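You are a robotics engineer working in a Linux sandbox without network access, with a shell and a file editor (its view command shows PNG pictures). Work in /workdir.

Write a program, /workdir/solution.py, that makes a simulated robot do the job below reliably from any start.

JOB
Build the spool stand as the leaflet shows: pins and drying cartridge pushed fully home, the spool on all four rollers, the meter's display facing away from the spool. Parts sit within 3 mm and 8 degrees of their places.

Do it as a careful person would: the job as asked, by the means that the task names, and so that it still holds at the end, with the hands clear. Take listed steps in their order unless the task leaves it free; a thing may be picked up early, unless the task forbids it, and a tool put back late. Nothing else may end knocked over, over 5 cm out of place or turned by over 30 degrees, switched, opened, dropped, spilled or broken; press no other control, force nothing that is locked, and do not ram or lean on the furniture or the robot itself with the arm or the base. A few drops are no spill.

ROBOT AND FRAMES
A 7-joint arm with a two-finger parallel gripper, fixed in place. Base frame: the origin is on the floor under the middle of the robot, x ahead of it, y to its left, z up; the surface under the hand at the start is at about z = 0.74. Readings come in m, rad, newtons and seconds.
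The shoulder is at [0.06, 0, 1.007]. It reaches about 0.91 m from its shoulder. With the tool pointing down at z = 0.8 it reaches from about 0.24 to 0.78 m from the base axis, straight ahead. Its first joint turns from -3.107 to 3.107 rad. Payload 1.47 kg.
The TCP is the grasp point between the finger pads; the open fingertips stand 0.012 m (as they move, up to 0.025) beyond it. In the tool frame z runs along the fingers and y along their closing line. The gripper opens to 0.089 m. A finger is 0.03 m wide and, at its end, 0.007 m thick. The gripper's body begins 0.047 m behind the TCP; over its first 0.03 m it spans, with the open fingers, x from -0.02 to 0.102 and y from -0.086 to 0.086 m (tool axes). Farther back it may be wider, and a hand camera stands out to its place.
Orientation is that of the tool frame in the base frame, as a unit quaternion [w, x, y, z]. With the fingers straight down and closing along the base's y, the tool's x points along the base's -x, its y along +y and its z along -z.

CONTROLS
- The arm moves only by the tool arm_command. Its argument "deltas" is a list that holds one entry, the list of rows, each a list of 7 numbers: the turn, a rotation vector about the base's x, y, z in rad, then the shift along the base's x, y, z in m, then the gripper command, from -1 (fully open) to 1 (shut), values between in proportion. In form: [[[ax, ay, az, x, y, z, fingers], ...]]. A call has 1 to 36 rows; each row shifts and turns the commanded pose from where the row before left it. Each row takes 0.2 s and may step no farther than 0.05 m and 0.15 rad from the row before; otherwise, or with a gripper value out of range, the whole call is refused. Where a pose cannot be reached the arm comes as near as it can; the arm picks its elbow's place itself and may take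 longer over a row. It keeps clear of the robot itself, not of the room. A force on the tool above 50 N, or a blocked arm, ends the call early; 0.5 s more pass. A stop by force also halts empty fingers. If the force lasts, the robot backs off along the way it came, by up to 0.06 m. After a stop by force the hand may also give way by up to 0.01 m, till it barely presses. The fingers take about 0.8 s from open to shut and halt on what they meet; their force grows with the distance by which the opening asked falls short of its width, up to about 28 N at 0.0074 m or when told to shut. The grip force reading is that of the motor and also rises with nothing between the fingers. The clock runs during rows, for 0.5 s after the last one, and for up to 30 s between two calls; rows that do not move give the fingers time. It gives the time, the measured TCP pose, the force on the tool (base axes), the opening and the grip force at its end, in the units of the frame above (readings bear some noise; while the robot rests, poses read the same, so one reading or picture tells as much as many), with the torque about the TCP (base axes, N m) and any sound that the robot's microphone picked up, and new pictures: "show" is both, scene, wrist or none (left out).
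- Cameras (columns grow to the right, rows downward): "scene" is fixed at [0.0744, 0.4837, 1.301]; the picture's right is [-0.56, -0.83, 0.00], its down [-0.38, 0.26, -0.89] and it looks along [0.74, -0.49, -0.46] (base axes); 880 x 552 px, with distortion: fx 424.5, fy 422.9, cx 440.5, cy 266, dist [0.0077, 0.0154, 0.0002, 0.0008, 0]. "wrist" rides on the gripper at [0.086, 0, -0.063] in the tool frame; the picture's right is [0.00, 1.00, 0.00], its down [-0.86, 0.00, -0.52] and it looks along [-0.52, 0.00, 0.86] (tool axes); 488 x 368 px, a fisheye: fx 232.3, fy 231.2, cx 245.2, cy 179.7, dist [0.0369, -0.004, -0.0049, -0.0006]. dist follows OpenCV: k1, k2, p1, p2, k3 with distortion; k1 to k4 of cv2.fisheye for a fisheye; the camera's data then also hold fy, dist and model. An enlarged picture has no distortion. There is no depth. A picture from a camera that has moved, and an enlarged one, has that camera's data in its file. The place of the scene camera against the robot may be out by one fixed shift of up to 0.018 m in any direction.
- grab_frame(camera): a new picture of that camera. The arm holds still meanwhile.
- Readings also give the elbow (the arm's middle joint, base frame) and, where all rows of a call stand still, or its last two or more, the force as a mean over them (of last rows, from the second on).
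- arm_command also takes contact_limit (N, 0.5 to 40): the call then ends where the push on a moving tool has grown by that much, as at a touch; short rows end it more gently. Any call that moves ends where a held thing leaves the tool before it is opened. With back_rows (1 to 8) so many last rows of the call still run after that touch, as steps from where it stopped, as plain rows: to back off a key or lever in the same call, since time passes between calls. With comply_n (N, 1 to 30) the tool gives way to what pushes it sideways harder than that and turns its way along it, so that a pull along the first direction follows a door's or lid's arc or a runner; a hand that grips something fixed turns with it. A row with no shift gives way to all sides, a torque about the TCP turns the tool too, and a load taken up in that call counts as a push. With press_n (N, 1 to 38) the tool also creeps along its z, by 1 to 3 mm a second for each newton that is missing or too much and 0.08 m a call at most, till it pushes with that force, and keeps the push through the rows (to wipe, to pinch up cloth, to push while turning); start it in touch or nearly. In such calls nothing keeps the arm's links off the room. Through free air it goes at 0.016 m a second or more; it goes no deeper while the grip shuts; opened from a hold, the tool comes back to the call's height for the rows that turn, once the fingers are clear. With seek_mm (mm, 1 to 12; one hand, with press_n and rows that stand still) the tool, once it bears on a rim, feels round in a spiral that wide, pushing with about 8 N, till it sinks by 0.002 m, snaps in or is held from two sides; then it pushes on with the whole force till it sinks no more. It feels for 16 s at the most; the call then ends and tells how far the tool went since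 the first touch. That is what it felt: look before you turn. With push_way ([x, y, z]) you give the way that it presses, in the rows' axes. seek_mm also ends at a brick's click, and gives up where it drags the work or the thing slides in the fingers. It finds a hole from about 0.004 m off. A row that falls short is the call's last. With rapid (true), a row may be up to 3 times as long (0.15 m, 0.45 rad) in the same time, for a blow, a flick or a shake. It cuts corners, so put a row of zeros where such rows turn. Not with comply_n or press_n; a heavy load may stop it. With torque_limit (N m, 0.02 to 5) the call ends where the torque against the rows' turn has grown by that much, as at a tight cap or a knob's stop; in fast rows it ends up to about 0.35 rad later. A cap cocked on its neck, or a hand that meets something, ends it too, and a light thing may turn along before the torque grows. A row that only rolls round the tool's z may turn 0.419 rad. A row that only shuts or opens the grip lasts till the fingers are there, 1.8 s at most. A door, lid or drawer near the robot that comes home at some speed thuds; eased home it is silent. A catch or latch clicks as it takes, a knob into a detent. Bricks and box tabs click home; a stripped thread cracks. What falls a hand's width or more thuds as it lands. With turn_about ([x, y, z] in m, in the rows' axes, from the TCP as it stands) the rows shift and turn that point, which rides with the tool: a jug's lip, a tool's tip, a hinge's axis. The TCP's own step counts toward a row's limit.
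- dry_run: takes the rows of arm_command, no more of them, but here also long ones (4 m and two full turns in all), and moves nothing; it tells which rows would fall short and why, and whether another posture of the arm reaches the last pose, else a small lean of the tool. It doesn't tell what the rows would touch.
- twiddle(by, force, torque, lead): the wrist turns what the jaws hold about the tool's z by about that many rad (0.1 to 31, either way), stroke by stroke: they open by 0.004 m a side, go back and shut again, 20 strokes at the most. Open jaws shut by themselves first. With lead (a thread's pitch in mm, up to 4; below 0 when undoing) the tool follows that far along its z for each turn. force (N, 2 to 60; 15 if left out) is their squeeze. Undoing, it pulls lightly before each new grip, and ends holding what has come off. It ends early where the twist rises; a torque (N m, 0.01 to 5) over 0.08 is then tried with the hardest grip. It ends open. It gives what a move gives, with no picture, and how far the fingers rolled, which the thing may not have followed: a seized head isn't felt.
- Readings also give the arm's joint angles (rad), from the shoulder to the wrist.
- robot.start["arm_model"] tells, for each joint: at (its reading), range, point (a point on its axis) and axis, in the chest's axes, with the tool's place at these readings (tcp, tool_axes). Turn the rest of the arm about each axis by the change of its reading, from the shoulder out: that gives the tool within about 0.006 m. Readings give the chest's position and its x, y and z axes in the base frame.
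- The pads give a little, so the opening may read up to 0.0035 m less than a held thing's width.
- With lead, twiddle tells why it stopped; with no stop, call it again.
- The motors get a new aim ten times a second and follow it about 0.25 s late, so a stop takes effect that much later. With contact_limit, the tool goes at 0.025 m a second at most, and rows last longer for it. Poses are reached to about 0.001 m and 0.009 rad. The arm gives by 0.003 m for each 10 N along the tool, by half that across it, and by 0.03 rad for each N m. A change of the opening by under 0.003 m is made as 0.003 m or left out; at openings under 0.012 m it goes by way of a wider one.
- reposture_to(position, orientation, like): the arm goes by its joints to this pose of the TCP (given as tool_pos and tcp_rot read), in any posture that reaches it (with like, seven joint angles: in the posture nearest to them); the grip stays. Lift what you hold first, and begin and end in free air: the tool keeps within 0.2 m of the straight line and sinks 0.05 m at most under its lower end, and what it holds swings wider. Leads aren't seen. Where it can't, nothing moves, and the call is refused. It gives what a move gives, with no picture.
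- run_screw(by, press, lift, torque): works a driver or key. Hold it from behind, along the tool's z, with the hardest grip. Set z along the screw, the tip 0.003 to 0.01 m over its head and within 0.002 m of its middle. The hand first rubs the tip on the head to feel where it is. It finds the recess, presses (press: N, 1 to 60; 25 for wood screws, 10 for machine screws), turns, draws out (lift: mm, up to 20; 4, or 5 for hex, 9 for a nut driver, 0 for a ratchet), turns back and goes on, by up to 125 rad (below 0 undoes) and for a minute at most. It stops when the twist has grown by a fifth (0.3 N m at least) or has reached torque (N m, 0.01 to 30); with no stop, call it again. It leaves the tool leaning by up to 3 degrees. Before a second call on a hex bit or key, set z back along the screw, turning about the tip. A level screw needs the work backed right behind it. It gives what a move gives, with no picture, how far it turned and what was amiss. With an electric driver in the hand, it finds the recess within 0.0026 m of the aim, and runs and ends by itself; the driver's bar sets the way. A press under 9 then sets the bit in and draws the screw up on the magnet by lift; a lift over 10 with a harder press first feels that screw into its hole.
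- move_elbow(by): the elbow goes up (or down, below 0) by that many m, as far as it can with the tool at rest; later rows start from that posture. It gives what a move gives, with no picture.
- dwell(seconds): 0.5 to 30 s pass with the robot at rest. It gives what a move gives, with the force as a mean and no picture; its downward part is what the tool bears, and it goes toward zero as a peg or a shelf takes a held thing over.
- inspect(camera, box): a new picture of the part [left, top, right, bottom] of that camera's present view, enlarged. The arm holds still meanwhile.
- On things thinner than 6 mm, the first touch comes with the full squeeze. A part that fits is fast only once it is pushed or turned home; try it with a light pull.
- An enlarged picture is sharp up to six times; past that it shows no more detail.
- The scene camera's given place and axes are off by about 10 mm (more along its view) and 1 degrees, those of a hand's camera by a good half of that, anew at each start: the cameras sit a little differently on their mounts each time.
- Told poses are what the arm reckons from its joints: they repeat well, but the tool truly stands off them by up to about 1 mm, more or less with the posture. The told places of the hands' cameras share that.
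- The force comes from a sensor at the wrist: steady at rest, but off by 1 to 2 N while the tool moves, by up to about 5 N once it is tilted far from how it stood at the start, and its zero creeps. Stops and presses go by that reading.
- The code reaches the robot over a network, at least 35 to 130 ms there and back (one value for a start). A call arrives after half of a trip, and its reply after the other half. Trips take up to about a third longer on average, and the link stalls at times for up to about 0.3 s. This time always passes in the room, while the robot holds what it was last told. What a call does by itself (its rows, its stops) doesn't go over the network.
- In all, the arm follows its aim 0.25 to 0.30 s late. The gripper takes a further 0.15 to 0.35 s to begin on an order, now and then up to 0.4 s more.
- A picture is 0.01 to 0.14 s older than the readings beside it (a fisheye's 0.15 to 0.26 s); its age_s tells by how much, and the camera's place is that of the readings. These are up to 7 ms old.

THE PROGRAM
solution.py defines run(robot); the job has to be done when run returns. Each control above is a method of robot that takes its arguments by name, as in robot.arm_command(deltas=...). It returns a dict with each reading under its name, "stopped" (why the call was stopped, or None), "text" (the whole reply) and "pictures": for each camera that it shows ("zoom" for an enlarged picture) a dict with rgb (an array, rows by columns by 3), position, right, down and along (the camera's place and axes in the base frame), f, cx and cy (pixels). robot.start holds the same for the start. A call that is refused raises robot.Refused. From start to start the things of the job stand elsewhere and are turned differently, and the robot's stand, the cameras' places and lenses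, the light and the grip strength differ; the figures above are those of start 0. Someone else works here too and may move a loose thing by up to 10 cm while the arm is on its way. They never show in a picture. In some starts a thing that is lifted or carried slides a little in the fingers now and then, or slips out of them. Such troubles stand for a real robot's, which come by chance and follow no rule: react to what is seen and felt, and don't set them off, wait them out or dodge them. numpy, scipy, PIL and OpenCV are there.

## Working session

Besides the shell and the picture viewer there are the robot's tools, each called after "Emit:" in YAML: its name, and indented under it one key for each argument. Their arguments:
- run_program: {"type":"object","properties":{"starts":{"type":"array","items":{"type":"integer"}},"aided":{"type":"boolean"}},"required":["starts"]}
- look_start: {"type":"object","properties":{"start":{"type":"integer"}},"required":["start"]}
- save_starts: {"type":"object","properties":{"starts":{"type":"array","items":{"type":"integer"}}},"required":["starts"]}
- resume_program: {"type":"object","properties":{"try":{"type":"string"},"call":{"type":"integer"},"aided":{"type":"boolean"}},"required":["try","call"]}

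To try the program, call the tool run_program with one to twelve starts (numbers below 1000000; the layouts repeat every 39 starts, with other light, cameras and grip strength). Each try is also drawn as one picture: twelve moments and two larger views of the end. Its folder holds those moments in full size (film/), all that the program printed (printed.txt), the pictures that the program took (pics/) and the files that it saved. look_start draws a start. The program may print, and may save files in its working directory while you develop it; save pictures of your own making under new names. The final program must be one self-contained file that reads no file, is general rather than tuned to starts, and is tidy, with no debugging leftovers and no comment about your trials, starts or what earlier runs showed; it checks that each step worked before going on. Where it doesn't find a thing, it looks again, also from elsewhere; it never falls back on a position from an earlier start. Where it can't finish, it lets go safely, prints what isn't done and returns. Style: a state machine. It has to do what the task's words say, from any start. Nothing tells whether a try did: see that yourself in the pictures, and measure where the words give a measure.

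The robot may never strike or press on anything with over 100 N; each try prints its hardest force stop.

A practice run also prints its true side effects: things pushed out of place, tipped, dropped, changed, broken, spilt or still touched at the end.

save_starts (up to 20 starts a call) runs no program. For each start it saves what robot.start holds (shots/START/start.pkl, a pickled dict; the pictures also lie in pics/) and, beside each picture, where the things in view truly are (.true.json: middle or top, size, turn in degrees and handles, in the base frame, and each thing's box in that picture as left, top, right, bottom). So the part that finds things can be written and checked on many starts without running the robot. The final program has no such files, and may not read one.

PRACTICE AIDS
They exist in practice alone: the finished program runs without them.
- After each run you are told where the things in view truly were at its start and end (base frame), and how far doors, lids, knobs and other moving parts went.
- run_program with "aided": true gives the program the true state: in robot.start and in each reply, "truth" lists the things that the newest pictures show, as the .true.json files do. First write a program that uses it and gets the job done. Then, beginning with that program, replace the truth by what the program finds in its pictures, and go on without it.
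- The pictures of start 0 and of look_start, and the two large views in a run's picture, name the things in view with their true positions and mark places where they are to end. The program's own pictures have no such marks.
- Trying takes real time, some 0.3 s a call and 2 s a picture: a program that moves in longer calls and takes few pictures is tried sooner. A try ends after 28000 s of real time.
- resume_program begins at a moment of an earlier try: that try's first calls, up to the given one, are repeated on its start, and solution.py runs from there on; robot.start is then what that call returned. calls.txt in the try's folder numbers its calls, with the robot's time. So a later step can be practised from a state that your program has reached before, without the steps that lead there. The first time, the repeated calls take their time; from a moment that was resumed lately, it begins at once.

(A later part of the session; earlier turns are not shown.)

```bash
cd /workdir; cat src/h_job.py
```

```text
# ---------------------------------------------------------------- the job

class Job:
    """A state machine: each state is a method that returns the next one."""

    def __init__(self, robot):
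        self.arm = Arm(robot)
        self.eyes = Eyes(self.arm)
        self.world = World(self.arm.chain)
        self.step = self.thing = self.grip = self.target = self.held = self.short = None
        self.tries, self.attempts, self.surveyed = Counter(), 0, False

    def run(self):
        state = self.locate
        while state:
            state = self.perform(state)

    def perform(self, state):
        try:
            return state()
        except self.arm.robot.Refused as refusal:
            print(f"The robot refused a call: {refusal}")
            self.arm.aim = self.arm.tool
            if not self.again("refusal", 3):
                return self.report
            return self.locate if self.world.table is None else self.survey

    def again(self, what, most):
        """Counts an attempt at something within the present step; tells whether it is still allowed."""
        key = (what, self.step and self.step.name)
        self.tries[key] += 1
        return self.tries[key] <= most

    @property
    def kind(self):
        return self.step.kind

    @property
    def way(self):
        """The direction in which the present part goes into its seat."""
        return self.world.goal(self.step)[:3, 0] if self.kind.pushed else -Z

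    # ------------------------------------------------------------ moving and looking

    def travel(self, goal, low=False):
        arm, world = self.arm, self.world
        if goal is None or arm.chain.solve(goal, spare=0.02) is None:
            return False
        if arm.tangled and world.base is not None and self.again("untangle", 3):
            arm.rise(world.base[:3, 3])
        roll, trip = arm.joints[6], (arm.aim, goal, arm.opening, self.held is not None and (self.kind.shape, self.held))
        path = low and world.low_route(*trip, roll) or world.route(*trip, roll) or world.detour(*trip)
        if path is None:
            return False
        arrived = arm.move(*path[:-1])
        if not arrived and not arm.reading["stopped"]:
            arm.shift(-0.03 * outward(arm.aim[:3, 3]), contact_limit=4)
        arm.raise_elbow()
        if not near(arm.tool, arm.aim, 0.0018, 0.03):
            arm.aim = arm.tool
        return arrived and (near(arm.aim, goal, MM, 0.001) or arm.move(goal, contact_limit=8))

    def face(self, point, distance, yaws=np.arange(-2.8, 2.9, 0.4), suits=lambda eye: True):
        """Aims the camera at a point, from a side (yaws count from straight out) with a free line of sight."""
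        poses = [viewpoint(point, heading(point) + yaw, tilt, distance) for yaw in yaws for tilt in (0, 0.26, 0.52, 0.78)]
        poses = [T for T in poses if suits(eye := apply(T, MOUNT[:3, 3])) and not self.world.hides(point, eye)]
        return self.travel(self.world.cheapest(poses, self.arm.opening, lambda T: np.zeros(3))[0])

    def overviews(self, middle, turns):
        """Pictures of the table from high up, round about a point."""
        views = []
        radius = norm(middle[:2])
        lean = math.atan((radius - max(0.47, radius - 0.14)) / 0.46)
        for yaw in np.clip(heading(middle) + np.array(turns), -1.5, 1.5):
            point = np.array([radius * math.cos(yaw), radius * math.sin(yaw), TABLE])
            if self.travel(viewpoint(point, yaw, 0.54 + lean, 0.46 / math.cos(lean))):
                views.append(self.eyes.frame())
        return views

    def carried(self, view):
        return [] if self.held is None else [(self.kind.shape, view.tool @ self.held)]

    def sight_base(self, view, reach=0.008):
        """Brings the base's pose up to date from a picture, if it is still about where it was."""
        world = self.world
        fit = best_fit([view], BASE, fan(flat(world.base), 2, 2), spread([4, 4, 0.5], [0.15, 0.15, 1.5]), reach,
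                       world.built()[1:] + self.carried(view), keep=2)
        found = fit.score > GOOD_FIT and fit.seen > 0.05
        world.base = fit.T if found else world.base
        return found

    def sight_fitted(self, view, step):
        """The pose of a step's part from a picture, if it is in its seat or on the way in; else None."""
        kind, goal = step.kind, self.world.goal(step)
        way = goal[:3, 0] if kind.pushed else -Z
        guesses = [moved(goal, -way * short) for short in np.arange(0, kind.entry, 0.006)]
        if kind is CARTRIDGE:
            guesses += [nudged(T, np.r_[0, 0, 0, unit(np.cross(way, Z)) * sag]) for T in guesses for sag in (0.05, 0.1)]
        slack = [4, kind.play, kind.play] if kind.pushed else [kind.play, kind.play, 3]
        fit = best_fit([view], kind.shape, guesses, doubt(kind, goal, slack, 1.5, goal[:3, :3]), 0.004,
                       self.world.built(step) + self.carried(view), keep=2 + len(guesses) // 7)
        return kind.like(fit.T, goal) if fit.score > GOOD_FIT else None

    def sight_held(self, view):
        """Brings the held part's pose in the hand up to date from a picture; tells whether it is about where it was."""
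        kind, T, axes = self.kind, view.tool @ self.held, view.tool[:3, :3]
        others = self.world.built()
        fit = best_fit([view], kind.shape, [T], doubt(kind, T, [0.7, 0.3, 1.2], [0.7, 1, 0.7], axes), 0.002, others)
        loose = doubt(kind, T, [6, 0.5, 6], [1.5, 8, 1.5], axes)
        sunk = [moved(T, axes[:, 2] * by) for by in np.arange(0, 0.55 * kind.shape.radius, 0.006)]
        for starts, half, step, reach, margin in (([T], 4, 2, 0.004, 0.08), (sunk, 48, 6, 0.02, 0.15)):
            if fit.sharp < 0.8:
                guesses = [guess for S in starts for guess in fan(S, half, step, axes[:, 1], (view.tool - S)[:3, 3])]
                slid = best_fit([view], kind.shape, guesses, loose, reach, others, keep=3 + len(starts))
                fit = slid if slid.score > max(fit.score, GOOD_FIT) + margin else fit
        if fit.score < FAIR_FIT:
            return False
        self.held = inv(view.tool) @ kind.like(fit.T, T)
        return near(view.tool @ self.held, T, 0.004, 0.09)

    def sight_seat(self, view):
        """Brings up to date what the present part is fitted to: the base, and for the cartridge the spool on it."""
        found = self.sight_base(view)
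        if self.kind is CARTRIDGE and (T := self.sight_fitted(view, STEPS[-2])) is not None:
            self.world.seated["spool"] = inv(self.world.base) @ T
            return True
        return found

    def seat_view(self, wide=False):
        """A picture of the present part and its seat; a wide one, as for the large parts, takes in more of the base."""
        part = self.arm.tool @ self.held if self.held is not None else self.world.goal(self.step)
        ends = part[:3, 3], self.world.goal(self.step)[:3, 3]
        margin = 0.05 if wide or self.kind is SPOOL else 0.035 if self.kind is CARTRIDGE else 0.02
        return self.eyes.zoom(np.mean(ends, axis=0), self.kind.shape.radius + margin + norm(ends[1] - ends[0]) / 2)

    def held_view(self):
        return self.eyes.zoom(apply(self.arm.tool, self.held[:3, 3]), self.kind.shape.radius + 0.02)

    def holding(self):
        return abs(self.arm.opening - self.grip.width) < 0.003 and self.arm.reading["grip_force"] > 4

    def tool_short_of_seat(self, distance):
        """The cartridge is kept high in the bore: rubbing on its floor would tip the spool and jam."""
        goal = self.kind.like(self.world.goal(self.step), self.arm.aim @ self.held)
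        return moved(goal @ inv(self.held), Z * 0.0013 * (self.kind is CARTRIDGE) - self.way * distance)

    def layings(self):
        """Ways to lay the held part down; if it has turned just a little in the fingers, it will right itself."""
        meant = inv(self.grip.T)
        return self.world.layings(self.kind, meant if near(meant, self.held, 0.005, 0.1) else self.held, self.grip.opening)

    def way_left(self):
        """How far the held part still is from its seat, along its way in."""
        return (self.world.goal(self.step)[:3, 3] - apply(self.arm.tool, self.held[:3, 3])) @ self.way

    # ------------------------------------------------------------ states: finding things

    def locate(self):
        """Rises into the working posture and looks for the base."""
        arm, world = self.arm, self.world
        views = [View(p, table_gain(p["rgb"], self.eyes.gain)) for p in arm.robot.start["pictures"].values()]
        patches = [(area, *point) for view in views for point, area in blobs(view, [BLUE], 15) if area > 3000]
        middle = np.array(max(patches)[1:]) if patches else arm.tool[:3, 3]
        middle = np.r_[unit(middle[:2]) * np.clip(norm(middle[:2]), 0.45, 0.7), TABLE]
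        arm.rise(middle)
        for yaw in (0, -0.6, 0.6, -1.2, 1.2):
            world.base = find_base(self.overviews(middle, [yaw]), [])
            if world.base is not None:
                return self.calibrate
        return self.give_up

    def calibrate(self):
        """Views the base from several sides to learn how the camera sits on the hand."""
        middle = self.world.base[:3, 3] + Z * 0.02
        views = [self.eyes.zoom(middle, 0.14) for yaw in (-2, -0.7, 0.7, 2) if self.face(middle, 0.3, [yaw])]
        base = self.eyes.calibrate(views, self.world.base)
        if base is None:
            return self.locate if self.again("calibrate", 3) else self.give_up
        self.world.base = base
        return self.survey

    def survey(self):
        """Looks over the whole table: finds the base again, and every part that is still to be fitted."""
        world = self.world
        if not self.again("survey", 9):
            return self.give_up
        count = 3 + (self.tries["survey", self.step and self.step.name] - 1) % 3
        views = self.overviews(world.base[:3, 3], np.linspace(1, -1, count) * (0.2 * count - 0.1))
        base = find_base(views, self.carried(views[0])) if views else None
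        if base is None or (plan := chart(views)).sum() < 1000:
            return self.survey
        if self.held is None:
            world.table, world.bare_spots = map_table(plan)
            if (leaflet := find_leaflet(plan, world.inland)) is not None:
                world.leaflet = leaflet
        if not near(base, world.base, 0.006, 0.04):
            world.base, middle = base, base[:3, 3] + Z * 0.02
            if self.face(middle, 0.33):
                self.sight_base(self.eyes.zoom(middle, 0.14), 0.02)
        for kind in KINDS:
            self.take_stock(kind, views)
        self.surveyed = True
        if any(self.missing(kind) for kind in KINDS) and self.again("search", 2):
            return self.survey
        return self.choose if self.held is None else self.carry

    def missing(self, kind):
        """How many parts of a kind are neither fitted, nor held, nor known to lie somewhere."""
        wanted = sum(step.kind is kind and step.name not in self.world.seated for step in STEPS)
        known = sum(thing.kind is kind for thing in self.world.loose) + (self.held is not None and self.kind is kind)
        return max(0, wanted - known)

    def take_stock(self, kind, views):
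        """Forgets the parts of a kind that are gone from their places, and looks closely at new ones."""
        world = self.world
        screens = [] if world.leaflet is None else [(LEAFLET, world.leaflet)]
        spots = [(point, view) for view in views for point, area in blobs(view, kind.tones, kind.stored.height)
                 if kind.areas[0] < area < kind.areas[1] and world.inland(point) > -0.02
                 and view.shows(point[None], screens + self.carried(view))[0]]
        close = 0.01 + 0.6 * kind.shape.radius
        world.loose = [thing for thing in world.loose if thing.kind is not kind
                       or any(norm((point - thing.T[:3, 3])[:2]) < close for point, _ in spots)]
        witnesses = [len({view for other, view in spots if norm(other - point) < close}) for point, _ in spots]
        ranks = [(world.unlikely(kind, point), -n, norm(point - view.eye)) for (point, view), n in zip(spots, witnesses)]
        tried, most = [], self.missing(kind) + 4
        for point, view in (spots[n] for n in sorted(range(len(spots)), key=ranks.__getitem__)):
            parts = world.built()[1:] + [(thing.kind.shape, thing.T) for thing in world.loose]
            if (self.missing(kind) and len(tried) < most and all(norm(point - p) > close for p in tried)
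                    and view.shows(point[None], parts)[0]):
                tried.append(point)
                self.examine(kind, point)

    def examine(self, kind, point):
        """Looks closely for a part near a point, from a second side too unless it is in its holder, and notes it."""
        world, views, thing = self.world, [], None

        def suits(eye):
            if thing and kind is METER and facing(views[0].eye, thing.T) < 0.45:
                return facing(eye, thing.T) > 0.48
            return all(angle(eye - point, view.eye - point) > 0.5 for view in views)

        while len(views) < 2 and not (thing and thing.stored) and self.face(point, 0.22 + kind.shape.radius, suits=suits):
            views.append(self.eyes.zoom(point, 0.025 + 1.3 * kind.shape.radius))
            thing = identify(views, kind, point, world.floors(point), world.built() + self.carried(views[-1]))
        if thing and all(apart(thing.T, T)[0] > 0.008 for shape, T in world.solids() if shape is kind.shape):
            thing.front_known = kind is not METER or settle_display(views, thing)
            world.loose.append(thing)

    # ------------------------------------------------------------ states: taking a part

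    def choose(self):
        """Takes up the leaflet's next step, and picks the part and the grip for it."""
        world = self.world
        self.step = next((step for step in STEPS if step.name not in world.seated), None)
        if self.step is None:
            return self.review if self.again("review", 2) else self.park
        if self.surveyed:
            return self.draw_base
        goal = world.goal(self.step)
        things = [thing for thing in world.loose if thing.kind is self.kind]
        entered = [thing for thing in things if world.partly_in(self.step, thing.T)]
        if entered and self.kind.pushed:
            world.loose.remove(entered[0])
            return self.check
        plans = [(*world.grasping(thing, goal), thing) for thing in things if thing.front_known]
        if not plans or min(plan[2] for plan in plans) == math.inf:
            world.loose = [thing for thing in world.loose if thing not in things]
            return self.survey
        self.grip, self.target, _, self.thing = min(plans, key=lambda plan: plan[2] + apart(plan[3].T, goal)[0])
        return self.reach

    def draw_base(self):
        """If that eases the work still to do, takes hold of the base and slides it a little."""
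        arm, world = self.arm, self.world
        self.surveyed, plan = False, world.drawing()
        if plan is None or not self.again("draw", 2):
            return self.choose
        shift, grip = plan
        arm.set_opening(grip.opening)
        if (self.travel(backed(world.base @ grip.T, STAND_OFF))
                and self.sight_base(self.eyes.zoom(apply(world.base, grip.T[:3, 3]), 0.1))):
            T = world.base @ grip.T
            if arm.move(backed(T, STAND_OFF - 0.005), T, step=0.015, contact_limit=4):
                arm.squeeze(grip.width)
                arm.shift(shift, step=0.005, contact_limit=15)
                arm.set_opening(grip.opening)
            arm.move(backed(arm.aim, STAND_OFF), step=0.015)
        return self.survey

    def reach(self):
        """Goes to just short of the part and looks at it again."""
        arm, thing = self.arm, self.thing
        arm.set_opening(self.grip.opening)
        if not self.again("reach", 10):
            return self.give_up
        if self.travel(backed(self.target, STAND_OFF)):
            view = self.eyes.zoom(thing.T[:3, 3], 0.012 + 1.2 * thing.kind.shape.radius)
            fit = refit([view], thing, self.world.built(), 0.012)
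            if fit.score > GOOD_FIT:
                T = thing.kind.like(fit.T, thing.T)
                stayed = near(T, thing.T, 0.005, 0.08)
                self.target, thing.T = T @ inv(thing.T) @ self.target, T
                return self.grasp if stayed else self.choose
        self.world.loose.remove(thing)
        return self.survey

    def grasp(self):
        """Closes on the part."""
        arm, thing = self.arm, self.thing
        self.world.loose.remove(thing)
        arm.move(backed(self.target, STAND_OFF - 0.005), self.target, step=0.015, contact_limit=4)
        if apart(arm.tool, self.target)[0] < 0.003:
            arm.squeeze(self.grip.width)
            if self.holding():
                self.held, self.attempts = inv(self.target) @ thing.T, 0
                self.world.empty_holders += thing.holder()
                return self.lift
            arm.set_opening(self.grip.opening)
        arm.move(backed(arm.aim, STAND_OFF), step=0.015)
        return self.survey

    def lift(self):
        """Lifts the part out and sees how it has come to lie in the hand."""
        self.arm.shift(Z * 0.02, step=0.008)
        if self.holding():
            self.sight_held(self.held_view())
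        return self.carry

    def lost(self):
        """The part has left the fingers: looks for it."""
        print(f"The {self.kind.name} slipped out of the fingers.")
        self.held = None
        self.arm.set_opening(self.grip.opening)
        self.arm.shift(Z * 0.03)
        return self.survey

    # ------------------------------------------------------------ states: fitting a part

    def carry(self):
        """Brings the part over its seat, unless it is held too badly for that."""
        kind, world = self.kind, self.world
        if not self.holding():
            return self.lost
        if not self.again("carry", 14):
            return self.give_up
        home = world.placing(kind, world.goal(self.step), self.held, self.grip.opening)[0]
        if home is None or self.attempts >= 4 or abs((self.held - inv(self.grip.T))[0, 3]) > 0.016:
            return self.set_down
        arrived = self.travel(moved(home, -self.way * (kind.entry + HOVER)), low=True)
        return self.lost if not self.holding() else self.align if arrived else self.survey

    def align(self):
        """Sees how the part lies in the hand and where its seat is; holds it just before that and looks once more."""
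        self.attempts += 1
        if not self.sight_held(self.held_view()):
            return self.carry
        if not self.sight_seat(self.seat_view(wide=True)):
            return self.survey
        self.arm.move(self.tool_short_of_seat(self.kind.entry + 0.005), step=0.015, contact_limit=5)
        if self.holding() and self.sight_held(view := self.seat_view()) and self.sight_seat(view):
            return self.slide_in if self.kind.pushed else self.lower_in
        self.arm.shift(-self.way * HOVER)
        return self.carry

    def lower_in(self):
        """Lowers the part into its seat; where it stops on the rim, feels round for the opening."""
        arm, kind = self.arm, self.kind
        arm.move(self.tool_short_of_seat(kind.entry + 0.002), step=0.002)
        for _ in range(2):
            if self.way_left() > 0.0015:
                arm.move(self.tool_short_of_seat(-0.002), step=0.0015, contact_limit=4)
        if self.way_left() > kind.entry - 0.003 and self.holding():
            arm.seek(-Z, 6, 3)
        for force in (4, 12):
            if 0.0015 < self.way_left() < kind.entry - 0.003:
                arm.shift(-Z * (self.way_left() + 0.002 + force * 0.0003), step=0.002, contact_limit=force)
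        if not self.holding():
            return self.lost
        view = self.seat_view()
        self.sight_seat(view)
        self.sight_held(view)
        if self.way_left() < 0.0025:
            return self.release
        arm.shift(Z * (kind.entry + HOVER - self.way_left()), step=0.01)
        return self.carry

    def slide_in(self):
        """Pushes the part in from the side in stages, watching that what takes it is not pushed away.

        The first push is aimed a hair away from the base's middle, the way the base would yield.
        """
        arm, kind = self.arm, self.kind
        aside = self.world.base[:3, 1] * 0.008 * self.step.seat[1, 3]
        arm.move(moved(self.tool_short_of_seat(kind.entry + 0.002), aside))
        left = kind.entry
        for share in (0.22, 0.38, 0.3, 0.3):
            stage = max(left - share * kind.entry, -0.0005)
            arm.move(moved(self.tool_short_of_seat(stage), aside), step=0.004, contact_limit=6)
            if not self.holding():
                return self.lost
            view = self.seat_view()
            self.sight_seat(view)
            self.sight_held(view)
            left, aside = self.way_left(), 0
            if left < 0.001 or left > stage + 0.003:
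                break
        if left < kind.entry / 2:
            return self.release
        arm.shift(-self.way * (kind.entry - left + HOVER), step=0.005)
        return self.carry

    def release(self):
        arm = self.arm
        arm.set_opening(self.grip.opening)
        self.held = None
        arm.move(backed(arm.aim, 0.015), backed(arm.aim, STAND_OFF), step=0.015)
        return self.check

    def check(self):
        """Looks, from more sides if need be, whether the part sits where it belongs."""
        world, kind, step = self.world, self.kind, self.step
        T = None
        for yaws in (None, (0, -1, 1), (-2, 2)):
            if T is None and (yaws is None or self.face(world.goal(step)[:3, 3], 0.2 + kind.shape.radius, yaws)):
                world.seated[step.name] = inv(world.base) @ world.goal(step)
                view = self.seat_view()
                if self.sight_seat(view):
                    T = self.sight_fitted(view, step)
                del world.seated[step.name]
        if T is None or not self.again("check", 8):
            return self.survey
        goal, thing = world.goal(step), Thing(kind, T)
        if kind is METER and self.face(T[:3, 3], 0.24, suits=lambda eye: facing(eye, T) > 0.48):
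            settle_display([self.eyes.zoom(T[:3, 3], 0.05)], thing)
        distance, turned = apart(thing.T, goal)
        self.short = max(0.0, (goal - T)[:3, 3] @ self.way)
        if kind.pushed and world.partly_in(step, T):
            if self.again("first press", 1) or (self.short > 0.001 and self.again("press", 2)):
                return self.press_home
        if distance < 0.0025 and turned < 0.1:
            world.seated[step.name] = inv(world.base) @ T
            print(f"Fitted: {step.name}, {distance / MM:.1f} mm and {math.degrees(turned):.1f} degrees off.")
        else:
            world.loose.append(thing)
        return self.choose

    def press_home(self):
        """Squeezes the part and what takes it between the fingers, so that nothing else is pushed along."""
        arm, width, short = self.arm, self.kind.squeezes[0].width, self.short
        T, _, opening = self.world.squeezing(self.step, short)

        def stage(left):
            return moved(T, self.way * (short - left) / 2 + Z * (tip_depth(width + left) - tip_depth(opening)))

        arm.set_opening(opening)
        if T is not None and self.travel(backed(T, STAND_OFF)):
            if arm.move(T, step=0.005, contact_limit=4):
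                for left in np.arange(short - 0.002, 0, -0.003):
                    arm.move(stage(left))
                    arm.set_opening(width + left + 0.002)
                arm.move(stage(0))
                arm.set_opening(0)
                arm.set_opening(arm.opening + 0.007)
            arm.move(backed(arm.aim, STAND_OFF), step=0.015)
        return self.check

    def set_down(self):
        """Lays the part on the table in a way that lets it be taken better."""
        world, goal = self.world, self.world.goal(self.step)
        best, least = None, 2 * REGRASP + 1
        for thing, T in itertools.islice(self.layings(), 40):
            if least >= REGRASP and (cost := world.grasping(thing, goal)[2]) < least - 1:
                best, least = T, cost
        return self.survey if best is not None and self.again("set down", 4) and self.lay(best) else self.give_up

    def lay(self, T):
        """Lowers the held part at a tool pose until it touches, and lets go."""
        arm = self.arm
        if not self.travel(moved(T, Z * HOVER), low=True) and self.holding() and norm((arm.tool - T)[:2, 3]) > 0.01:
            return False
        if self.holding():
            arm.shift(-Z * 2 * HOVER, step=0.002, contact_limit=3)
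        self.release()
        return True

    # ------------------------------------------------------------ states: ending

    def review(self):
        """Looks at the finished stand from several sides, and takes up again any step whose seat shows no part."""
        world = self.world
        middle, doubted = apply(world.base, [0, 0, 0.06]), {step.name: False for step in STEPS if step.kind is not ROLLER}
        for yaw in (0, -1, 1, -2, 2, -2.6, 2.6):
            if doubted and self.face(middle, 0.3, [yaw]) and self.sight_base(view := self.eyes.zoom(middle, 0.15)):
                for step in (step for step in STEPS if step.name in doubted):
                    goal, T = world.goal(step), self.sight_fitted(view, step)
                    doubted[step.name] |= Outline(view, step.kind.shape, goal, world.built(step)).seen > 0.2
                    if T is not None and apart(T, goal)[0] < 0.003:
                        del doubted[step.name]
        world.seated = {name: T for name, T in world.seated.items() if not doubted.get(name)}
        return self.choose if any(doubted.values()) else self.park

    def give_up(self):
        """Lays down what the hand still holds: on a bare spot, or else right where it is."""
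        if self.held is not None:
            if not any(self.lay(T) for _, T in itertools.islice(self.layings(), 4)):
                self.arm.shift(Z * (TABLE - self.arm.aim[2, 3]), step=0.004, contact_limit=3)
                self.release()
        return self.park

    def park(self):
        """Takes the hand up and away."""
        self.arm.shift(Z * np.clip(1.0 - self.arm.aim[2, 3], 0, 0.15))
        return self.report

    def report(self):
        missing = [step.name for step in STEPS if step.name not in self.world.seated]
        print("Not done: " + ", ".join(missing) + "." if missing else "The spool stand is built.")


def run(robot):
    Job(robot).run()
```

```bash
cd /workdir; cat src/g_eyes.py src/e_parts.py
```

```text
# ---------------------------------------------------------------- looking

FAIR_FIT, GOOD_FIT, SURE_FIT = 0.7, 0.85, 1.2
CELL = 0.01
GRID = np.stack(np.meshgrid(*[np.arange(-110, 110) * CELL] * 2, [TABLE]), -1)[:, :, 0]


class Eyes:
    """Takes pictures with the hand's camera."""

    def __init__(self, arm):
        self.arm = arm
        picture = arm.robot.start["pictures"]["wrist"]
        self.lens = Lens(picture)
        self.gain = table_gain(picture["rgb"], np.ones(3, np.float32))
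        self.mount_error = np.eye(4)

    def view(self, picture):
        """The colour cast is taken from wide pictures only, as glare pales the table in close ones."""
        gain = table_gain(picture["rgb"], self.gain)
        self.gain = gain if picture.get("model") == "fisheye" else self.gain * gain[1] / self.gain[1]
        return View(picture, self.gain, self.mount_error, self.arm.reading)

    def frame(self):
        return self.view(self.arm.robot.grab_frame(camera="wrist")["pictures"]["wrist"])

    def zoom(self, point, radius):
        there = apply(inv(self.arm.tool @ MOUNT @ self.mount_error), point)
        half = np.clip(self.lens.focal[0] * math.atan(radius / norm(there)), 24, self.lens.size[1] / 2 - 1)
        middle = np.clip(self.lens.project(there), half, self.lens.size - half)
        window = [int(v) for v in (*(middle - half), *(middle + half))]
        return self.view(self.arm.robot.inspect(camera="wrist", box=window)["pictures"]["zoom"])

    def calibrate(self, views, base):
        """Finds how the camera sits on its mount from views of the base, which lies flat; gives the base's pose."""
        def misses(x):
            each = [change(told @ twist(x[:6]) @ there, level((*x[6:8], TABLE), x[8])) for told, there in seen]
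            return np.r_[np.ravel(each / np.repeat([0.0005, 0.003], 3)), x[:6] / np.repeat([0.008, 0.015], 3)]

        for reach, depths in ((0.03, np.arange(-8, 9) * 0.004), (0.006, [0])):
            guesses = [[moved(T, view.camera[:3, 2] * depth) for T in fan(base, 1.5, 1.5) for depth in depths] for view in views]
            fits = [best_fit([view], BASE, poses, spread(20, 3), reach, keep=4) for view, poses in zip(views, guesses)]
            seen = [(view.told, inv(view.camera) @ fit.T) for view, fit in zip(views, fits) if fit.score > GOOD_FIT]
            if len(seen) < 3:
                return None
            x = least_squares(misses, np.r_[np.zeros(6), base[:2, 3], heading(base[:3, 0])], loss="soft_l1").x
            self.mount_error, base = twist(x[:6]), level((*x[6:8], TABLE), x[8])
            for view in views:
                view.mount(self.mount_error)
        return base if abs(misses(x)).max() < 6 else None


def viewpoint(point, yaw, tilt, distance):
    """The tool pose that aims the camera at a point from the side of yaw, the fingers tilted away from the robot."""
    rotation = turn(unit(np.cross(point, Z)) * tilt) @ hand_down(yaw)
    return pose(rotation, point - rotation @ (MOUNT[:3, 3] + distance * MOUNT[:3, 2]))


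def facing(eye, T):
    """How squarely an eye sees the front or the back of the meter at T."""
    return abs(unit(apply(inv(T), eye))[1])


def settle_display(views, meter):
    """Turns the meter's pose round if its light display is on the other face; tells whether that can be seen."""
    view = max(views, key=lambda view: facing(view.eye, meter.T))
    side = np.sign(apply(inv(meter.T), view.eye)[1])
    face = np.array([(x, 7 * side, z) for x in range(-13, 14) for z in range(-5, 14)]) * MM
    dark, light = np.percentile(sample(view.rgb, view.project(apply(meter.T, face))[None]).mean(2), [20, 75])
    if (light > 1.65 * dark) != (side < 0):
        meter.T = meter.T @ level((0, 0, 0), math.pi)
    return facing(view.eye, meter.T) > 0.35


def blobs(view, tones, height):
    """Patches of some colours: where each would be at a height over the table, and its area in square mm."""
    mask = (np.max([view.tone(tone) for tone in tones], axis=0) > 0.5).astype(np.uint8)
    if len(tones) > 1:
        mask = cv2.morphologyEx(mask, cv2.MORPH_CLOSE, np.ones((3, 3), np.uint8))
    _, _, stats, middles = cv2.connectedComponentsWithStats(mask)
    found = []
    for pixels, middle in zip(stats[1:, cv2.CC_STAT_AREA], middles[1:]):
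        if pixels >= 8:
            point = view.on_level(middle, TABLE + height * MM)
            if norm(point[:2]) < 1.1:
                found.append((point, pixels / (view.scale(point) * MM) ** 2))
    return found


def chart(views):
    """A plan of the table's level: how much each cell has the table's colour, over the views that show it."""
    points = GRID.reshape(-1, 3)
    shown = np.array([view.shows(points) for view in views])
    shares = [sample(view.tone(MAT), view.project(GRID)).ravel() for view in views]
    return ((shown * shares).sum(0) / np.maximum(shown.sum(0), 1)).reshape(GRID.shape[:2]).astype(np.float32)


def map_table(plan):
    """The table top's outline, and spots with nothing near them."""
    top = cv2.morphologyEx((plan > 0.5).astype(np.uint8), cv2.MORPH_OPEN, np.ones((3, 3), np.uint8))
    _, labels, stats, _ = cv2.connectedComponentsWithStats(top)
    top = labels == 1 + stats[1:, cv2.CC_STAT_AREA].argmax()
    bare = cv2.distanceTransform(top.astype(np.uint8), cv2.DIST_L2, 3) * CELL > 0.06
    return cv2.convexHull(GRID[top][:, :2].astype(np.float32)), list(GRID[::3, ::3][bare[::3, ::3]])


def find_leaflet(plan, inland):
    """The middle of the leaflet's lower edge: the table shows before it and to both sides, but not behind it."""
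    edge = GRID[(cv2.dilate(plan, np.ones((3, 3))) > 0.7) & (cv2.erode(plan, np.ones((3, 3))) < 0.5)]
    edge = edge[[inland(point) > 0.05 for point in edge]]
    along = np.linspace(-0.2, 0.2, 21)
    marks = [(1, [(x, -0.012) for x in along]), (-1, [(x, 0.012) for x in along]),
             (-1, [(x, y) for x in along[2:-2:2] for y in (0.04, 0.08, 0.12)]),
             *((0.5, [(side * x, y) for x in (0.235, 0.255) for y in (0.015, 0.025)]) for side in (-1, 1))]
    best, leaflet = 1.0, None
    for yaw in np.radians(np.arange(0, 360, 2)):
        R = turn(Z * yaw)
        spots = edge[edge @ R[:, 1] > 0.6 * norm(edge[:, :2], axis=1)]
        if len(spots):
            cells = (spots - GRID[0, 0])[:, None, :2] / CELL
            score = sum(weight * sample(plan, cells + np.array(offsets) @ R[:2, :2].T / CELL).mean(1)
                        for weight, offsets in marks)
            if score.max() > best:
                best, leaflet = score.max(), pose(R, spots[score.argmax()])
    return leaflet


def flat(T):
    return level((*T[:2, 3], TABLE), heading(T[:3, 0]))


def find_base(views, others):
    patches = [(area, point, view) for view in views for point, area in blobs(view, [BLUE], 15) if area > 8000]
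    if not patches:
        return None
    _, point, view = max(patches, key=lambda patch: patch[0])
    guesses = fan(level((*point[:2], TABLE)), 180, 6)
    fit = best_fit([view], BASE, guesses, spread([30, 30, 4], [0.5, 0.5, 5]), 0.04, others, keep=6)
    return flat(fit.T) if fit.score > 0.6 else None


def doubt(kind, T, shift, turns, axes=np.eye(3)):
    """The covariance of a part's pose; a round part is not let roll, as that can't be seen."""
    covariance = spread(shift, turns, axes)
    if kind.is_round:
        keep = np.eye(6)
        keep[3:, 3:] -= 0.999 * np.outer(T[:3, 0], T[:3, 0])
        covariance = keep @ covariance @ keep
    return covariance


def refit(views, thing, others, reach):
    """Fits a loose part anew near where it is believed to be."""
    slack = ([8, 8, 0.5], [0.1, 0.1, 6]) if thing.settled else ([8, 8, 6], [8, 8, 8])
    return best_fit(views, thing.kind.shape, fan(thing.T, 8, 4), doubt(thing.kind, thing.T, *slack), reach,
                    others + thing.holder())


def tumble(views, kind, place, others):
    """Fits a part that leans on something, by trying it turned every way."""
    poses = [pose(R, place) for R in Rotation.random(300 if kind.is_round else 1500, random_state=0).as_matrix()]
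    fits = [Fit(views, kind.shape, T, doubt(kind, T, 8, 8), others).slide(0.008) for T in poses]
    fits.sort(key=lambda fit: -fit.match)
    return [Thing(kind, fit.polish([3]).T) for fit in fits[:8]]


def identify(views, kind, point, floors, others):
    """The part near a point, in whichever way it rests on one of some levels; None if it isn't there."""
    ways = [(rest, floor) for floor in floors for rest in kind.rests] + [(kind.stored, TABLE)] * bool(kind.holder)
    guesses = []
    for rest, floor in ways:
        place = views[0].on_level(views[0].project(point), floor + rest.height * MM)
        poses = [pose(turn(Z * yaw) @ rest.rotation, place) for yaw in np.radians(np.arange(0, rest.period, 12))]
        fits = [Fit(views, kind.shape, T, doubt(kind, T, [20, 20, 0.5], [1, 1, 10]), others) for T in poses]
        fits.sort(key=lambda fit: -fit.slide(0.012 + 0.35 * kind.shape.radius).match)
        guesses += [Thing(kind, fit.T, True, rest is kind.stored and bool(kind.holder)) for fit in fits[:2]]

    def rank(pair):
        sunk = apply(pair[0].T, kind.shape.hull)[:, 2].min() < TABLE - 0.003
        return sunk - pair[0].score - 0.1 * pair[1].settled

    def refits(things, reach):
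        return [(refit(views, thing, others, reach), thing) for thing in things]

    found = sorted(refits(guesses, 0.005), key=rank)
    if found[0][0].score < SURE_FIT:
        found = sorted(found + refits([Thing(kind, fit.T) for fit, _ in found[:4]], 0.016), key=rank)
    if len(views) > 1 and found[0][0].sharp < 0.62 and found[0][0].colour > 0.5:
        found = sorted(found + refits(tumble(views, kind, found[0][0].T[:3, 3], others), 0.003), key=rank)
    fit, thing = found[0]
    thing.T = fit.T
    if kind.holder and not thing.settled:
        thing.stored = abs(fit.T[2, 3] - TABLE - kind.stored.height * MM) < 0.005 and abs(fit.T[2, 0]) < 0.1
    return thing if fit.score > GOOD_FIT else None


# ---------------------------------------------------------------- the parts and the leaflet's steps

Grip = namedtuple("Grip", "T width opening cost")
Rest = namedtuple("Rest", "rotation height period")
Holder = namedtuple("Holder", "height xs ys top plate")
Step = namedtuple("Step", "name kind seat")
UPRIGHT, ON_END, ON_FACE = np.eye(3), turn(Y * math.pi / 2), turn(X * math.pi / 2)
PIN_LYING, GUIDE_ON_EDGE = turn(Y * 0.168), turn(Y * 1.539)
HOLDER_PLATE = 4.5
LEANS = (0, 15, 30, 45)
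BOTH_WAYS = (0, -15, 15, -30, 30, -45, 45)


def grips(point, forward, width, leans, beyond, room=99, cost=0.0):
    """Ways to hold a part at a point, in its own axes (mm, degrees).

    The fingers come down leaning towards forward, end beyond the point, and stay within room of it on that side.
    """
    found = []
    for lean in np.radians(leans):
        s, c = math.sin(lean), math.cos(lean)
        approach, across = forward * s - Z * c, forward * c + Z * s
        depth = min(beyond, (room - 3 * c) / s) if s > 0 else beyond
        back = max(0, 16 - (room - depth * s) / abs(c))
        place = (np.array(point) + approach * depth - across * back) * MM - approach * tip_depth(width * MM)
        found += [Grip(pose(np.c_[x, np.cross(approach, x), approach], place), width * MM, (width + 12) * MM, cost)
                  for x in (across, -across)]
    return found


def rescues(point, forward, width, beyond):
    """Ways to take a part out of a tight spot: with the middle or either edge of the fingers."""
    edges = [grip for way in (forward, -forward) for grip in grips(point, way, width, (0, 10, 25, 40), beyond, 4.5, 3)]
    return grips(point, forward, width, [0], beyond, cost=2.5) + edges


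def lying(rotation, found):
    """Grips that are given for a part as it lies turned, in the part's own axes."""
    return [grip._replace(T=pose(rotation.T) @ grip.T) for grip in found]


class Kind:
    """What is known of a sort of part. Round parts lie along their x axis; lengths are given in mm.

    areas bound its patch in a picture, entry is its way from first touch to home, play its slack in the seat,
    rests are the ways it can lie, and squeezes are the grips that press it home against what takes it.
    """

    def __init__(self, name, shape, tones, areas, entry, play, rests, grips, holder=None, squeezes=(),
                 is_round=False, reversible=False):
        self.name, self.shape, self.tones, self.areas = name, shape, tones, areas
        self.entry, self.play, self.rests, self.squeezes = entry * MM, play, rests, squeezes
        narrow = [grip._replace(opening=grip.width + 4.5 * MM, cost=grip.cost + 2) for grip in grips]
        self.grips = sorted(grips + narrow, key=lambda grip: grip.cost)
        self.is_round, self.pushed = is_round, bool(squeezes)
        rolls = np.radians(np.arange(0, 360, 10)) if is_round else [0]
        self.twins = [level((0, 0, 0), yaw) @ pose(turn(X * roll))
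                      for yaw in ([0, math.pi] if reversible else [0]) for roll in rolls]
        self.holder = holder and Shape([(PLAIN, box(holder.xs, holder.ys, (-holder.height, holder.top))),
                                        (PLAIN, box(*holder.plate, (-holder.height, HOLDER_PLATE - holder.height)))], step=2)
        self.stored = Rest(UPRIGHT, holder.height, 180 if reversible else 360) if holder else rests[0]

    def like(self, T, other):
        """Of the poses that look the same as T, the one nearest to the other."""
        T = min((T @ twin for twin in self.twins), key=lambda twin: -np.trace(twin[:3, :3].T @ other[:3, :3]))
        return pose(swing(other[:3, 0], T[:3, 0]) @ other[:3, :3], T[:3, 3]) if self.is_round else T


ROLLER = Kind("roller", roller_shape(), [ORANGE], (90, 1100), entry=24.5, play=0.6, is_round=True, reversible=True,
              rests=[Rest(UPRIGHT, 15, 180), Rest(ON_END, 6, 1)],
              holder=Holder(23.6, (-9.5, 9.5), (-10.5, 10.5), -9, [(-30, 30), (-27, 27)]),
              grips=grips((0, 0, 0), X, 30, LEANS[:2], 12) + grips((0, 0, 0), X, 30, LEANS, 8, cost=0.4)
              + grips((0, 0, 0), X, 30, (30, 45, 60), 8, 4.8, 1)
              + rescues((0, 0, 0), X, 30, 4) + rescues((0, 0, 8), Y, 12, 6)
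              + lying(ON_END, rescues((0, 0, 2), X, 30, 4)))
PIN = Kind("pin", pin_shape(), [YELLOW], (60, 500), entry=25, play=0.25, is_round=True,
           rests=[Rest(UPRIGHT, 8, 360), Rest(PIN_LYING, 6.8, 360), Rest(ON_END.T, 19, 1)],
           holder=Holder(23.5, (-16, 14), (-4.5, 4.5), -4, [(-41, 99), (-28, 28)]),
           grips=grips((-12.5, 0, 0), X, 16, [0], 10, 4.5) + grips((-12.5, 0, 0), X, 16, LEANS, 6, 4.5, 0.3)
           + rescues((-12.5, 0, 0), X, 16, 3.5) + lying(ON_END.T, rescues((0, 0, 13), X, 8, 7))
           + [grip for rotation in (UPRIGHT, PIN_LYING) for grip in lying(rotation, rescues((0, 0, 0), Y, 38, 3.5))],
           squeezes=grips((-0.5, 0, 4), Y, 37, [0], 0))
GUIDE = Kind("guide", guide_shape(), [GREEN], (120, 2000), entry=12, play=0.4, reversible=True,
             rests=[Rest(UPRIGHT, 37, 180), Rest(ON_FACE, 6, 360), Rest(GUIDE_ON_EDGE, 10.2, 360)],
             holder=Holder(41.5, (-12.3, 12.3), (-9.3, 9.3), -28.5, [(-30, 30), (-26, 26)]),
             grips=grips((0, 0, 26), X, 12, LEANS, 14) + grips((0, 0, 18), X, 12, (45, 60, 90), 8, 8, 1)
             + grips((0, 0, 2), Y, 18, (45, 60, 85), 4.5, 4.8, 1)
             + lying(ON_FACE, rescues((0, 0, 2), Y, 18, 4)) + lying(GUIDE_ON_EDGE, rescues((0, 0, 4), X, 12, 5)))
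METER = Kind("meter", meter_shape(), [DARK], (280, 1900), entry=8, play=0.4,
             rests=[Rest(UPRIGHT, 16, 180), Rest(ON_FACE, 7, 360), Rest(ON_END, 16, 360),
                    Rest(ON_FACE @ ON_FACE, 16, 180)],
             grips=grips((0, 0, 6), X, 14, BOTH_WAYS[:3], 8) + grips((0, 0, 8), X, 14, BOTH_WAYS[3:], 3, cost=0.3)
             + grips((0, 0, 2), X, 14, (-60, 60, -90, 90, -135, 135, -150, 150), 2, cost=1)
             + grips((0, 0, 6), Y, 32, BOTH_WAYS[:5], 7, cost=0.5)
             + [grip for side in (-Y, Y) for grip in grips((0, 0, 13), side, 32, (38, 45, 60, 85), 5, 5.8, 1)]
             + [grip for face in (ON_FACE, ON_FACE.T) for grip in lying(face, rescues(face @ Z * 4 + Z * 2, Y, 32, 4))]
             + [grip for end in (ON_END, ON_END.T) for grip in lying(end, rescues(end @ Z * 4 + Z * 9, X, 14, 5))])
SPOOL = Kind("spool", spool_shape(), [RED, BLACK], (3500, 26000), entry=8, play=1.5, is_round=True, reversible=True,
             rests=[Rest(UPRIGHT, 70, 180), Rest(ON_END, 21.8, 1)],
             holder=Holder(87.5, (-40, 40), (-50, 50), -57, [(-40, 40), (-50, 50)]),
             grips=grips((0, 0, 48), Y, 44, [0], 18))
CARTRIDGE = Kind("cartridge", cartridge_shape(), [WHITE, PALE], (1200, 3800), entry=40, play=1, is_round=True,
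                 rests=[Rest(turn(Y * 0.108), 27.7, 360), Rest(ON_END, 29.5, 1)],
                 holder=Holder(36, (-11, 32), (-27, 27), -20, [(-23, 32), (-27, 27)]),
                 grips=grips((-21.5, 0, 0), X, 24, LEANS + (60,), 12, 6.5) + grips((-25, 0, 0), X, 24, (0, 7), 4.5, 4.5, 1),
                 squeezes=grips((9.8, 0, 23), Y, 47, [0], 0))
KINDS = [SPOOL, CARTRIDGE, ROLLER, PIN, GUIDE, METER]


def seat(x, y, z, yaw=0.0):
    return level(np.array([x, y, z]) * MM, yaw)


FORKS = [(side, y) for y in FORK_ROWS for side in (-1, 1)]
HUB_Y = sum(FORK_ROWS) / 2
HUB_Z = AXLE_Z - 1 + math.sqrt(82.5 ** 2 - (FORK_ROWS[1] - HUB_Y) ** 2)
STEPS = [*(Step(f"roller {n + 1}", ROLLER, seat(side * FORK_X, y, AXLE_Z - 1.3)) for n, (side, y) in enumerate(FORKS)),
         *(Step(f"pin {n + 1}", PIN, seat(side * (FORK_OUTSIDE - 6), y, AXLE_Z, math.pi * (side > 0)))
           for n, (side, y) in enumerate(FORKS)),
         Step("guide", GUIDE, seat(*GUIDE_SOCKET, PLATE_Z + 37)),
         Step("meter", METER, seat(*METER_SOCKET, PLATE_Z + 16)),
         Step("spool", SPOOL, seat(0, HUB_Y, HUB_Z)),
         Step("cartridge", CARTRIDGE, seat(11.4, HUB_Y, HUB_Z - 0.9, math.pi))]

BASE_GRIPS = [*(grip for y in FORK_ROWS for grip in grips((0, y, AXLE_Z), Y, 2 * FORK_OUTSIDE, BOTH_WAYS[:5], 10)),
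              *grips((*GUIDE_SOCKET, 19.5), X, 18.6, [0], 5.5, cost=1),
              *grips((*GUIDE_SOCKET, 19.5), Y, 24.6, [0], 5.5, cost=1)]
GUIDED_GRIPS = grips((*GUIDE_SOCKET, PLATE_Z + 63), X, 12, BOTH_WAYS[:5], 14)
```

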